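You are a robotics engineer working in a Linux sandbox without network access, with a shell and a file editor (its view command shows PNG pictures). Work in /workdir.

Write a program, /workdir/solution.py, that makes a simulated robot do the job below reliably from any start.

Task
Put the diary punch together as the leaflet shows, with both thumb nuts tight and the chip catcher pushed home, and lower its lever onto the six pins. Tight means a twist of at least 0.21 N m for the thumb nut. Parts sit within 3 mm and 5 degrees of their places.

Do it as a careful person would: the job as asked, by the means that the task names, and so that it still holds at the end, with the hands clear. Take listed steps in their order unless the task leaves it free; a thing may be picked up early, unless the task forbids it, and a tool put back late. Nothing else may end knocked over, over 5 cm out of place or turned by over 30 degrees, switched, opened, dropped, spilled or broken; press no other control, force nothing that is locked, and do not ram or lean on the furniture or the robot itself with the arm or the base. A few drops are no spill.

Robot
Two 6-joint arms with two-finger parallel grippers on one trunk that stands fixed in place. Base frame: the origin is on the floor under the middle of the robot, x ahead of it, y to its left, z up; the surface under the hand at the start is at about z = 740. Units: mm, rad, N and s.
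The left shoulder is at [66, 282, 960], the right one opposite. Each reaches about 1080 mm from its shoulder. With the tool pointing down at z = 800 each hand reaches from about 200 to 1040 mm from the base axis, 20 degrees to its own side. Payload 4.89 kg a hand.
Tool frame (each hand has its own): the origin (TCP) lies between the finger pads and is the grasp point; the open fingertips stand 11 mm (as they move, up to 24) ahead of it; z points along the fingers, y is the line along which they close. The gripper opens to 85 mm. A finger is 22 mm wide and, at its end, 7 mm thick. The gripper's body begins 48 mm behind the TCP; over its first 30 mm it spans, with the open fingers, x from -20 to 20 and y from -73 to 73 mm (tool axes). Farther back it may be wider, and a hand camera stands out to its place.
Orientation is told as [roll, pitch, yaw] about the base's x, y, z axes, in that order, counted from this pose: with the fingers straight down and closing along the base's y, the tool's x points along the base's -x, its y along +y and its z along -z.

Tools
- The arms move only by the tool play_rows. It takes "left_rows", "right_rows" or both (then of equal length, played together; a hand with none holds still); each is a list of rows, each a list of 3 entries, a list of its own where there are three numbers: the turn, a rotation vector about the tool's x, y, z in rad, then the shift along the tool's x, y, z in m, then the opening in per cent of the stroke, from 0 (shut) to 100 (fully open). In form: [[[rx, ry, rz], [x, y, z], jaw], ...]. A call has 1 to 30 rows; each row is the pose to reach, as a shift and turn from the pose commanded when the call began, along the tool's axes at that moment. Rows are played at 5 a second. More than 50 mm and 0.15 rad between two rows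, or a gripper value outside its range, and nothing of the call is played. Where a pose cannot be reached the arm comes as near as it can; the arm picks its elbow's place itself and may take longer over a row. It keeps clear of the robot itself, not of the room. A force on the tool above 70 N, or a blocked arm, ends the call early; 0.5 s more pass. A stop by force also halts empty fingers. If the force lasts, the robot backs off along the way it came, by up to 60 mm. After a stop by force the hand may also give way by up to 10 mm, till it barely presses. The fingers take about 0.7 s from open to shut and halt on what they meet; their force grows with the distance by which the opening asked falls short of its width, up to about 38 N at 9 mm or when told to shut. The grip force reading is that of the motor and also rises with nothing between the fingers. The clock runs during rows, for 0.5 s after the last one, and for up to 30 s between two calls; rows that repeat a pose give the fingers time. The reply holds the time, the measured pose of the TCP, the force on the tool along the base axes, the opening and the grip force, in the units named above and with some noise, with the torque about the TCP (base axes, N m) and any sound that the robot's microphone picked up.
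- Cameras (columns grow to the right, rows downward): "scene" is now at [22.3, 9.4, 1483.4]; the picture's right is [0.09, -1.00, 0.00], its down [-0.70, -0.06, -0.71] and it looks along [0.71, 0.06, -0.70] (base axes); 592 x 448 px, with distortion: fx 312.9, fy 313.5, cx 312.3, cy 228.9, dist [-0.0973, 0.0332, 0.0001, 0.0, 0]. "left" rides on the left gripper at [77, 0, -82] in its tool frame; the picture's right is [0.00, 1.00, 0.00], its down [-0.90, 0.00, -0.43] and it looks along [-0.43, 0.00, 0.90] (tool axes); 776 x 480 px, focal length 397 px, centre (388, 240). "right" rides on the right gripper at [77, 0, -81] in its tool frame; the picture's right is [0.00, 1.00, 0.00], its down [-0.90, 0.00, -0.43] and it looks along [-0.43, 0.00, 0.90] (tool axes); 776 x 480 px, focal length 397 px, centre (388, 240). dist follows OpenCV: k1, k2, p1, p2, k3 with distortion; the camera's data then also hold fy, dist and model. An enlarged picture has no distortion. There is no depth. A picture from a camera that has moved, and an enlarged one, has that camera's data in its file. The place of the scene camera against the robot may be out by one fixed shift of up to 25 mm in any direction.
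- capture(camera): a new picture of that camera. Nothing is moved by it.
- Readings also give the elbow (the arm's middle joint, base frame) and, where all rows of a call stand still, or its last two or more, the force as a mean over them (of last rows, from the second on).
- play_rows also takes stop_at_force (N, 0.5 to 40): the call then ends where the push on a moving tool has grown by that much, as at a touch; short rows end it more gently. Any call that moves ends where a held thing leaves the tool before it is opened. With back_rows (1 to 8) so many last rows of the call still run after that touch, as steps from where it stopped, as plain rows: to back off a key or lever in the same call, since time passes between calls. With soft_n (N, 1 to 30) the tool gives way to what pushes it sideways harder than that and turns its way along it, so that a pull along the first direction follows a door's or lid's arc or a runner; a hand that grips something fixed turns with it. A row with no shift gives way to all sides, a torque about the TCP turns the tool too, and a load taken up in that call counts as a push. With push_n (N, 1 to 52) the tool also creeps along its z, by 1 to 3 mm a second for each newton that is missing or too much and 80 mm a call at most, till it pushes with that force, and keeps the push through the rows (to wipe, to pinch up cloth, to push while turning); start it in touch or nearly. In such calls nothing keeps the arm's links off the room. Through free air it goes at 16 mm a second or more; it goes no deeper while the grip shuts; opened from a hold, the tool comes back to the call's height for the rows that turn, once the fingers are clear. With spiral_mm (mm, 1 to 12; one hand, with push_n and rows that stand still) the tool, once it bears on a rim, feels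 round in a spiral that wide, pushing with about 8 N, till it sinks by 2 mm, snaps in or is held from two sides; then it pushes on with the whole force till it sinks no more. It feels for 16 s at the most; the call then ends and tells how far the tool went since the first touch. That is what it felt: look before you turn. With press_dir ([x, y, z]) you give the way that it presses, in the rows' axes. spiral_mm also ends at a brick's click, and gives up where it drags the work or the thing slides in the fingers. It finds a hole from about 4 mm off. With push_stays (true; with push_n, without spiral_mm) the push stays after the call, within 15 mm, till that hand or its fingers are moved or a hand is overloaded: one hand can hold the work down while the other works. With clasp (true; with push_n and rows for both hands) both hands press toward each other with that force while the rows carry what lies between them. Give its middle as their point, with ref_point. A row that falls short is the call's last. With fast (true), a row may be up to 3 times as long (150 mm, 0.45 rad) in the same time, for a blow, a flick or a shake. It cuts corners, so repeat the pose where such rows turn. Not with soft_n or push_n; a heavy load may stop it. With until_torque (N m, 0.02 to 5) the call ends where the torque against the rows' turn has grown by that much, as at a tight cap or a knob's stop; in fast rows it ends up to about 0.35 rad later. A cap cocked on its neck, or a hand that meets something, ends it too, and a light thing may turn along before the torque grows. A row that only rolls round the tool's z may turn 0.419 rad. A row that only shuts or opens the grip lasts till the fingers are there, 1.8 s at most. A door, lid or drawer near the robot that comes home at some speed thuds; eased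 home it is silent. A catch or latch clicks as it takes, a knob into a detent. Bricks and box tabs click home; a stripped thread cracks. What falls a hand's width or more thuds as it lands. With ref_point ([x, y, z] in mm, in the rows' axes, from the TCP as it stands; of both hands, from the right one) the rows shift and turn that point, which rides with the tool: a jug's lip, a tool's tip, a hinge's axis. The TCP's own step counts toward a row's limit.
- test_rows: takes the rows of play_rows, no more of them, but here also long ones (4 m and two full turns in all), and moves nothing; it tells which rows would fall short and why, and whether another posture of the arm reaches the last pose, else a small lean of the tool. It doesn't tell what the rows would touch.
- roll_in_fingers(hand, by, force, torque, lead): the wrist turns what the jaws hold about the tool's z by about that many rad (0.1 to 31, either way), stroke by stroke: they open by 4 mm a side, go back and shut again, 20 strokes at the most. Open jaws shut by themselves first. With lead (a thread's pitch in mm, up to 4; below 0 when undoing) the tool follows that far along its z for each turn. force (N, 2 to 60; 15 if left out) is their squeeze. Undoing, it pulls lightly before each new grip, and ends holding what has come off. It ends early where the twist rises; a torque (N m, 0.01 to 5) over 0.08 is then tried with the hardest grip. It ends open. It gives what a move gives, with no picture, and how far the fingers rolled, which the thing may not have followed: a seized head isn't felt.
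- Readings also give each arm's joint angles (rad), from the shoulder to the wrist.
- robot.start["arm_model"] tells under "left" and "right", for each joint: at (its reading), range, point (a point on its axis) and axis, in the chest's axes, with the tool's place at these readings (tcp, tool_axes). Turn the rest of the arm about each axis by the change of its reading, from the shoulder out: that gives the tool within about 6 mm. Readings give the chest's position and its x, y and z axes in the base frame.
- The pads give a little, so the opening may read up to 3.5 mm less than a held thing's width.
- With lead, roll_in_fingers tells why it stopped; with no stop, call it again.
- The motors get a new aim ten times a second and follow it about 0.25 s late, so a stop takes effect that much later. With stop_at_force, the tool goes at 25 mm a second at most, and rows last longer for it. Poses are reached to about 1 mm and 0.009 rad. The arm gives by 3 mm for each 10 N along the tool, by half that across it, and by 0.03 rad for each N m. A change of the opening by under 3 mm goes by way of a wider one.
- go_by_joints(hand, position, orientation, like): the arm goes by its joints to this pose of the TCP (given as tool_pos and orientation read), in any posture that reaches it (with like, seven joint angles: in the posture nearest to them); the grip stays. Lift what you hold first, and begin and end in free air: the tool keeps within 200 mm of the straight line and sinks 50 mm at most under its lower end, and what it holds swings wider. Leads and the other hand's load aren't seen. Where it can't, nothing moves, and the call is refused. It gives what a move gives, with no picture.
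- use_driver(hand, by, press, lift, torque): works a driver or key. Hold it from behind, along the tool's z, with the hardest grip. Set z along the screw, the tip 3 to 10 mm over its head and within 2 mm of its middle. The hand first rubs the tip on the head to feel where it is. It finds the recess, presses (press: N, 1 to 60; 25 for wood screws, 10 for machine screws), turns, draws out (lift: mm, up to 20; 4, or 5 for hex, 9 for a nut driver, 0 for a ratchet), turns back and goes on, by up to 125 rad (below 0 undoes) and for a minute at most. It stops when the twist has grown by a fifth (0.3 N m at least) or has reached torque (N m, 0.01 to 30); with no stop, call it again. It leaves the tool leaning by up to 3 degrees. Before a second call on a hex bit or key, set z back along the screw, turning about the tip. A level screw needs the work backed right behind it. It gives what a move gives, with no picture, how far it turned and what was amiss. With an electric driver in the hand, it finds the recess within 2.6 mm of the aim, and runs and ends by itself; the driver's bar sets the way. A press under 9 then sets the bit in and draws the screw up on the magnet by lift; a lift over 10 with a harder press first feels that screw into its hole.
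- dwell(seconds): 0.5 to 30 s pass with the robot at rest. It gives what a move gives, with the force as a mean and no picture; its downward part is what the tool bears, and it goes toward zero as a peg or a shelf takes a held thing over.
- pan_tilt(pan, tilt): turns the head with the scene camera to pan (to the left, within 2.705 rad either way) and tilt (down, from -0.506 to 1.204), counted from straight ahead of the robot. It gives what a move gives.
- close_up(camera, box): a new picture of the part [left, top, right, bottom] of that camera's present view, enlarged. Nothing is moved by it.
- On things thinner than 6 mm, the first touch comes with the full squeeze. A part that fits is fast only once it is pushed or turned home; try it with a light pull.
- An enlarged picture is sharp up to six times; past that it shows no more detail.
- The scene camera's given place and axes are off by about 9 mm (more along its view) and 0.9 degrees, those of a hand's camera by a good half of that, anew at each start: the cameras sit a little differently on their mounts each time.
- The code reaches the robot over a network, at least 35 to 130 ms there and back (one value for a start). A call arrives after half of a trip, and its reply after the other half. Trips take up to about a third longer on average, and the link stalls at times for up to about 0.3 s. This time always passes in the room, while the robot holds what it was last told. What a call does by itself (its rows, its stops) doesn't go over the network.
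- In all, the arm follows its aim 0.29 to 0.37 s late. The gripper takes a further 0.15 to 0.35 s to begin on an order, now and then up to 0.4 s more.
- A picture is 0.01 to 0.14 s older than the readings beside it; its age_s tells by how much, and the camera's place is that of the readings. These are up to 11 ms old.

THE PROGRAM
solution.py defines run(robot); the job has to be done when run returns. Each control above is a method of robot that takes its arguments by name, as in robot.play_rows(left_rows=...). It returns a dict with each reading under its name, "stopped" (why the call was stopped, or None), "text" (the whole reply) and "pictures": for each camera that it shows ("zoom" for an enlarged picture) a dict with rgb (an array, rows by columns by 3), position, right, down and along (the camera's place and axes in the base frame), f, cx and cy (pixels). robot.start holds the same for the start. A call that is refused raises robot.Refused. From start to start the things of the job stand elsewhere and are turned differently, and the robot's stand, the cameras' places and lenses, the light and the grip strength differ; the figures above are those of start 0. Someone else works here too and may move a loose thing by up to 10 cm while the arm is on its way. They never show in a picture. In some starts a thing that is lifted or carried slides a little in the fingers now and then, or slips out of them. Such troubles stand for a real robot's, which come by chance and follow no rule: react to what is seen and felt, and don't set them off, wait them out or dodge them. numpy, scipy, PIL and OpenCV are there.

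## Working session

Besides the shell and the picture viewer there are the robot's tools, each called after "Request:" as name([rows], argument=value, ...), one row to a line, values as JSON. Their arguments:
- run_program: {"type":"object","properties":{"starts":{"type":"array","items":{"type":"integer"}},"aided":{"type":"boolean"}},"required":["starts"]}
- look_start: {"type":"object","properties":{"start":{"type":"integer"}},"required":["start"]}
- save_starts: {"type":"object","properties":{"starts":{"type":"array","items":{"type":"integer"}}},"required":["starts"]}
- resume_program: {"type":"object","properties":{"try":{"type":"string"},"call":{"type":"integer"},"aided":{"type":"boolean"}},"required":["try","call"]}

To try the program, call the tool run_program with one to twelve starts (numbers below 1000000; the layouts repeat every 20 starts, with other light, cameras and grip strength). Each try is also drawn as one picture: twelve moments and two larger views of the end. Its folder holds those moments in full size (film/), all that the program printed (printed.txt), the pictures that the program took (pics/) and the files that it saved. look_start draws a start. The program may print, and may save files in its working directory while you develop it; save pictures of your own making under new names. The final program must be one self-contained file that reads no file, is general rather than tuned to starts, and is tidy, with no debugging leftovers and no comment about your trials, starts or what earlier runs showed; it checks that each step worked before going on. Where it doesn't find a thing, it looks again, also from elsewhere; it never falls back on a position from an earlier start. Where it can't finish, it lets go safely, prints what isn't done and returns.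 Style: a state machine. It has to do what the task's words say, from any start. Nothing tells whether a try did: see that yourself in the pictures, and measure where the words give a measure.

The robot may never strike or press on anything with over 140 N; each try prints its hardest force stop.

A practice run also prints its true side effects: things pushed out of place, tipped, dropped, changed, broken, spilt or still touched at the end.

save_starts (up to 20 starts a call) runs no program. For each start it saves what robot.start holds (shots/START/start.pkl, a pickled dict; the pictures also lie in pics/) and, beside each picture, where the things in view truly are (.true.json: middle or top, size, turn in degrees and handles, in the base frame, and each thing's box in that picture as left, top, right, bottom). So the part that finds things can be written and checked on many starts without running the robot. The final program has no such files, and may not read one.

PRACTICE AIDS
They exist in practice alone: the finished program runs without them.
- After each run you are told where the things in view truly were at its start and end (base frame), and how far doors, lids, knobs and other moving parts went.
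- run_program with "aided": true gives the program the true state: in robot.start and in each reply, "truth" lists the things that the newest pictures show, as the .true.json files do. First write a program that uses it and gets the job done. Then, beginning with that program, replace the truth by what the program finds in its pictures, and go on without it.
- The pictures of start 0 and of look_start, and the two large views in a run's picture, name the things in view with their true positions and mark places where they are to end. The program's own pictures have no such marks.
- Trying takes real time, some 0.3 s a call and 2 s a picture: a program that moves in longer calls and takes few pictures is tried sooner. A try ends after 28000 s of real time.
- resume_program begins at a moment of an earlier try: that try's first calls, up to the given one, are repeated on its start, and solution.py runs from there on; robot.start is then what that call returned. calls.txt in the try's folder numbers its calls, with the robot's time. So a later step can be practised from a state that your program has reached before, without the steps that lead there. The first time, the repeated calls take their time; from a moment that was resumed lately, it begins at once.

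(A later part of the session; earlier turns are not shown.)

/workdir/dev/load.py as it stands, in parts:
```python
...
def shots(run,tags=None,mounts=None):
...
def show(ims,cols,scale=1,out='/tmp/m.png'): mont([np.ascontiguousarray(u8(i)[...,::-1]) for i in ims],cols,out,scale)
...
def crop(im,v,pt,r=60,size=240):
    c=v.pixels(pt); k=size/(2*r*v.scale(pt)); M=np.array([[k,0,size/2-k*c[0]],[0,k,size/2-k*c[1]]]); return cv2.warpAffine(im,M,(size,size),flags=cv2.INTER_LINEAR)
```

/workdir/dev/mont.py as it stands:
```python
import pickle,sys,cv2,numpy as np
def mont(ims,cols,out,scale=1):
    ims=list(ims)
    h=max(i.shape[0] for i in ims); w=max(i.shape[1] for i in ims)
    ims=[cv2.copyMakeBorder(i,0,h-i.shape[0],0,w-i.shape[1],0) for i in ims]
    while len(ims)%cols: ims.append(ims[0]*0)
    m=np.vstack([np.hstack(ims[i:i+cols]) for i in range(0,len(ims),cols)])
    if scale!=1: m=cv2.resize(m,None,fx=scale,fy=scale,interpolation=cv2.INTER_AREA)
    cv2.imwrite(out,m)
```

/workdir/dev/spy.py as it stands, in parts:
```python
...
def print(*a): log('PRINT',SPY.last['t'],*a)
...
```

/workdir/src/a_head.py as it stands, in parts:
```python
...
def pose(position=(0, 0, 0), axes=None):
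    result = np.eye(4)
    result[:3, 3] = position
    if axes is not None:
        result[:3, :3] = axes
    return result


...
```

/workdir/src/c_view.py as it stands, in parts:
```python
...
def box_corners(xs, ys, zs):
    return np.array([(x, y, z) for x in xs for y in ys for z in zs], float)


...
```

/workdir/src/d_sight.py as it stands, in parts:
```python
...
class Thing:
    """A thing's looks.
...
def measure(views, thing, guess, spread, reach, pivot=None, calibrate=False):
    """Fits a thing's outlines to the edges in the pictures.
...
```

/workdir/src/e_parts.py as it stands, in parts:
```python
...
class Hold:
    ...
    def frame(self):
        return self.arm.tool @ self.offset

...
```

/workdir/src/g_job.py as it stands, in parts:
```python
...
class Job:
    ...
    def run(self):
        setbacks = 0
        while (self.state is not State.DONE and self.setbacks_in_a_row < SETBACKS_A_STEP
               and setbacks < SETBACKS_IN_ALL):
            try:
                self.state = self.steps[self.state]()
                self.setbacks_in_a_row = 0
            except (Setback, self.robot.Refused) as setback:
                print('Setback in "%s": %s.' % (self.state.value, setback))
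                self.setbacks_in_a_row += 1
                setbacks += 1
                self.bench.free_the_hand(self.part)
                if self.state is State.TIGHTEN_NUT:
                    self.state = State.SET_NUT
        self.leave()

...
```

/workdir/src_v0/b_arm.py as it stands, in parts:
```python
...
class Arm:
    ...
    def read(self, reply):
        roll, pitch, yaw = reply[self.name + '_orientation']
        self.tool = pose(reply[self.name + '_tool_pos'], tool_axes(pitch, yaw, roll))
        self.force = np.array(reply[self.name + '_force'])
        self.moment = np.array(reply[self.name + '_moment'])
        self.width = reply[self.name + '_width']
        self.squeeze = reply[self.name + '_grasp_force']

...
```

```bash
cd /workdir && for s in 23 26; do cp -r runs/021_start$s data/; done; for d in runs/021_*; do echo "== $d spirals $(grep -c SPIRAL $d/log.txt) twist $(grep twist_nut $d/log.txt | awk '{printf "%s ",$3}') lever $(grep lever_angle $d/log.txt | grep -v pic| awk '{printf "%.1f ",$3}')"; grep -E "SLIP|PRINT.*Setback|CRASH|sound" $d/log.txt | cut -c1-200 | sed 's/Setback in//'; done; du -sh runs/021_start20; df -h /workdir | tail -1
```

```text
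== runs/021_start20 spirals 2 twist 0.45 0.56  lever 125.5 0.6 
== runs/021_start21 spirals 4 twist 0.55 0.45  lever 125.5 1.0 
== runs/021_start22 spirals 0 twist 0.45 0.54  lever 124.9 0.8 
== runs/021_start23 spirals 2 twist 0.48 0.48  lever 
   SLIP ['carry', 'travel', 'move', 'play'] 621.9 [861.1, -177.1, 840.3] 12.1 -> 625.2 [790.9, -21.1, 909.8] 0.0 18
   sound: 625.2 ['heard: thud']
PRINT 625.2  "put the pins in": the part slipped out of the fingers.
PRINT 750.0  "put the pins in": no loose pin is to be seen.
PRINT 790.4  "put the pins in": no loose pin is to be seen.
PRINT 830.9  "put the pins in": no loose pin is to be seen.
== runs/021_start24 spirals 4 twist 0.46 0.43  lever 125.1 1.0 
== runs/021_start25 spirals 1 twist 0.42 0.41  lever 125.3 0.7 
   SLIP ['carry', 'travel', 'move', 'play'] 137.5 [808.6, 337.7, 808.8] 29.8 -> 141.3 [791.1, 145.0, 908.8] 0.0 23
   sound: 141.3 ['heard: thud']
PRINT 141.3  "lay the pin guide on": the part slipped out of the fingers.
== runs/021_start26 spirals 3 twist 0.43 0.51  lever 
   SLIP ['carry', 'travel', 'move', 'play'] 539.5 [860.4, -135.0, 840.1] 11.9 -> 541.7 [808.9, -93.0, 911.0] 0.1 18
PRINT 541.7  "put the pins in": the part slipped out of the fingers.
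   SLIP ['carry', 'travel', 'move', 'play'] 646.9 [810.4, -216.6, 842.9] 12.1 -> 649.2 [801.2, -141.9, 910.8] 0.0 19
   sound: 649.2 ['heard: thud']
PRINT 649.2  "put the pins in": the part slipped out of the fingers.
PRINT 663.4  "put the pins in": the pin is no longer where it was seen.
PRINT 731.3  "put the pins in": the pin is no longer where it was seen.
PRINT 747.7  "put the pins in": the pin is no longer where it was seen.
PRINT 762.2  "put the pins in": the pin is no longer where it was seen.
== runs/021_start27 spirals 1 twist 0.46 0.57  lever 125.2 0.9 
PRINT 347.7  "set the thumb nuts on the studs": the thumb nut is no longer where it was seen.
== runs/021_start28 spirals 4 twist 0.53 0.48  lever 125.3 0.7 
== runs/021_start29 spirals 6 twist 0.47 0.52  lever 125.2 1.0 
== runs/021_start30 spirals 1 twist 0.46 0.48  lever 125.1 0.9 
== runs/021_start31 spirals 3 twist 0.48 0.48  lever 125.7 0.8 
34M	runs/021_start20
/dev/vda        252G  3.6G   78G   5% /
```

```bash
cd /workdir && cat > /tmp/a.py <<'E'
exec(open('/workdir/dev/load.py').read())
ims=[]
for run in ('021_start23','021_start26'):
    vs=shots(run,['PINS survey'])
    last=None
    for v in vs:
        L=[t for t in v.truth if t['name']=='punch pin' and t['tilt']>15]
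        print(run,v.i,[(t['centre'],t['yaw'],t['tilt']) for t in L])
    for v in (vs[0],vs[-1]):
        ims.append(crop(v.rgb,v,np.array([850,-140,755.]),110,500))
show(ims,4,0.8)
E
python3 /tmp/a.py | awk '{k=$3$4$5$6$7$8$9; if(k!=p)print; p=k}' | head -20
```

```text
021_start23 47 [([863.0, -73.0, 745.0], -149.0, 87)]
021_start26 39 [([888.0, -170.0, 746.0], -168.0, 88)]
021_start26 50 [([835.0, -212.0, 765.0], 147.0, 88), ([888.0, -170.0, 746.0], -168.0, 88)]
```

View /tmp/m.png

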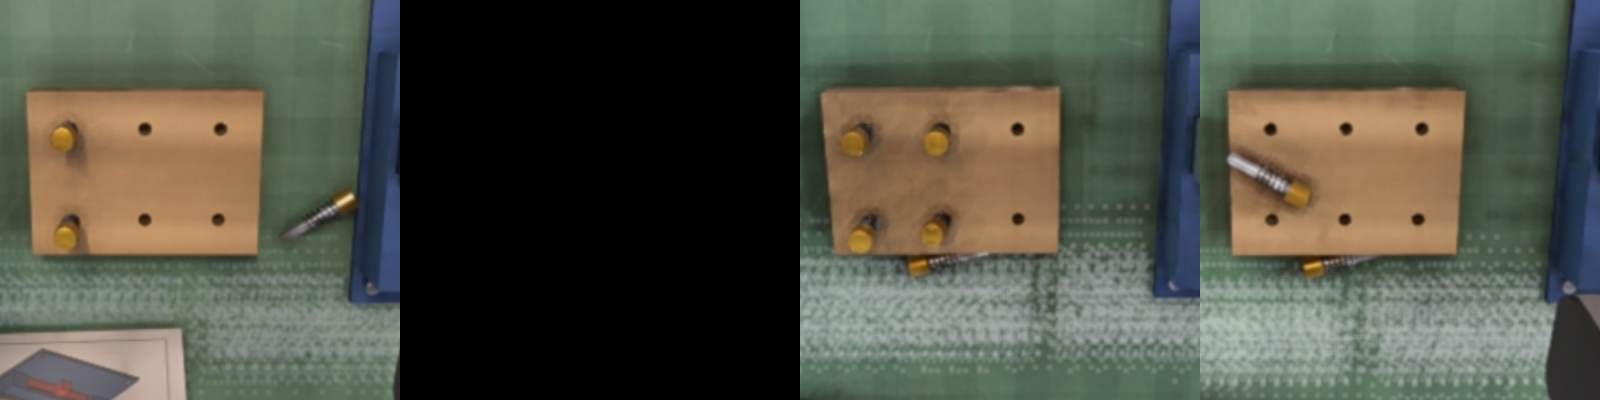

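```bash
cd /workdir && cat > /tmp/a.py <<'E'
exec(open('/workdir/dev/load.py').read())
vs=[v for v in shots('021_start26') if 'survey' in v.tag and v.cam=='right' or v.tag=='FIND_PUNCH calibrate' and v.cam=='right']
wood=lambda c:c[...,0]-c[...,1]*0.5-c[...,2]*0.5
best=[]
for hx in (44,45,46):
  for hy in (61,62,63):
    for h in (17,18,19,20,21):
        th=Thing('r',[([box_corners((-hx,hx),(-hy,hy),(0,h))],wood)],(0,))
        s=measure(vs[:9],th,pose((835,-170,740)),(1,1,.01,0,0,.01),3); best.append((s.support[0],hx,hy,h,s.frame[:3,3].round(1)))
best.sort(key=lambda b:-b[0]); print(*best[:6],sep='\n')
v=[v for v in shots('020_start17') if v.i==49][0]; show([v.rgb],1,1)
E
python3 /tmp/a.py
```

```text
(np.float64(0.6526785714285714), 45, 62, 18, array([ 835.2, -170.1,  740. ]))
(np.float64(0.6465364120781527), 45, 63, 17, array([ 835.6, -170. ,  740. ]))
(np.float64(0.6415929203539823), 45, 63, 18, array([ 835.3, -170.1,  740. ]))
(np.float64(0.6165480427046264), 45, 62, 19, array([ 834.9, -170.1,  740. ]))
(np.float64(0.6089285714285714), 44, 62, 21, array([ 834.9, -170.2,  740. ]))
(np.float64(0.5949820788530465), 44, 62, 20, array([ 835. , -170.2,  740. ]))
```

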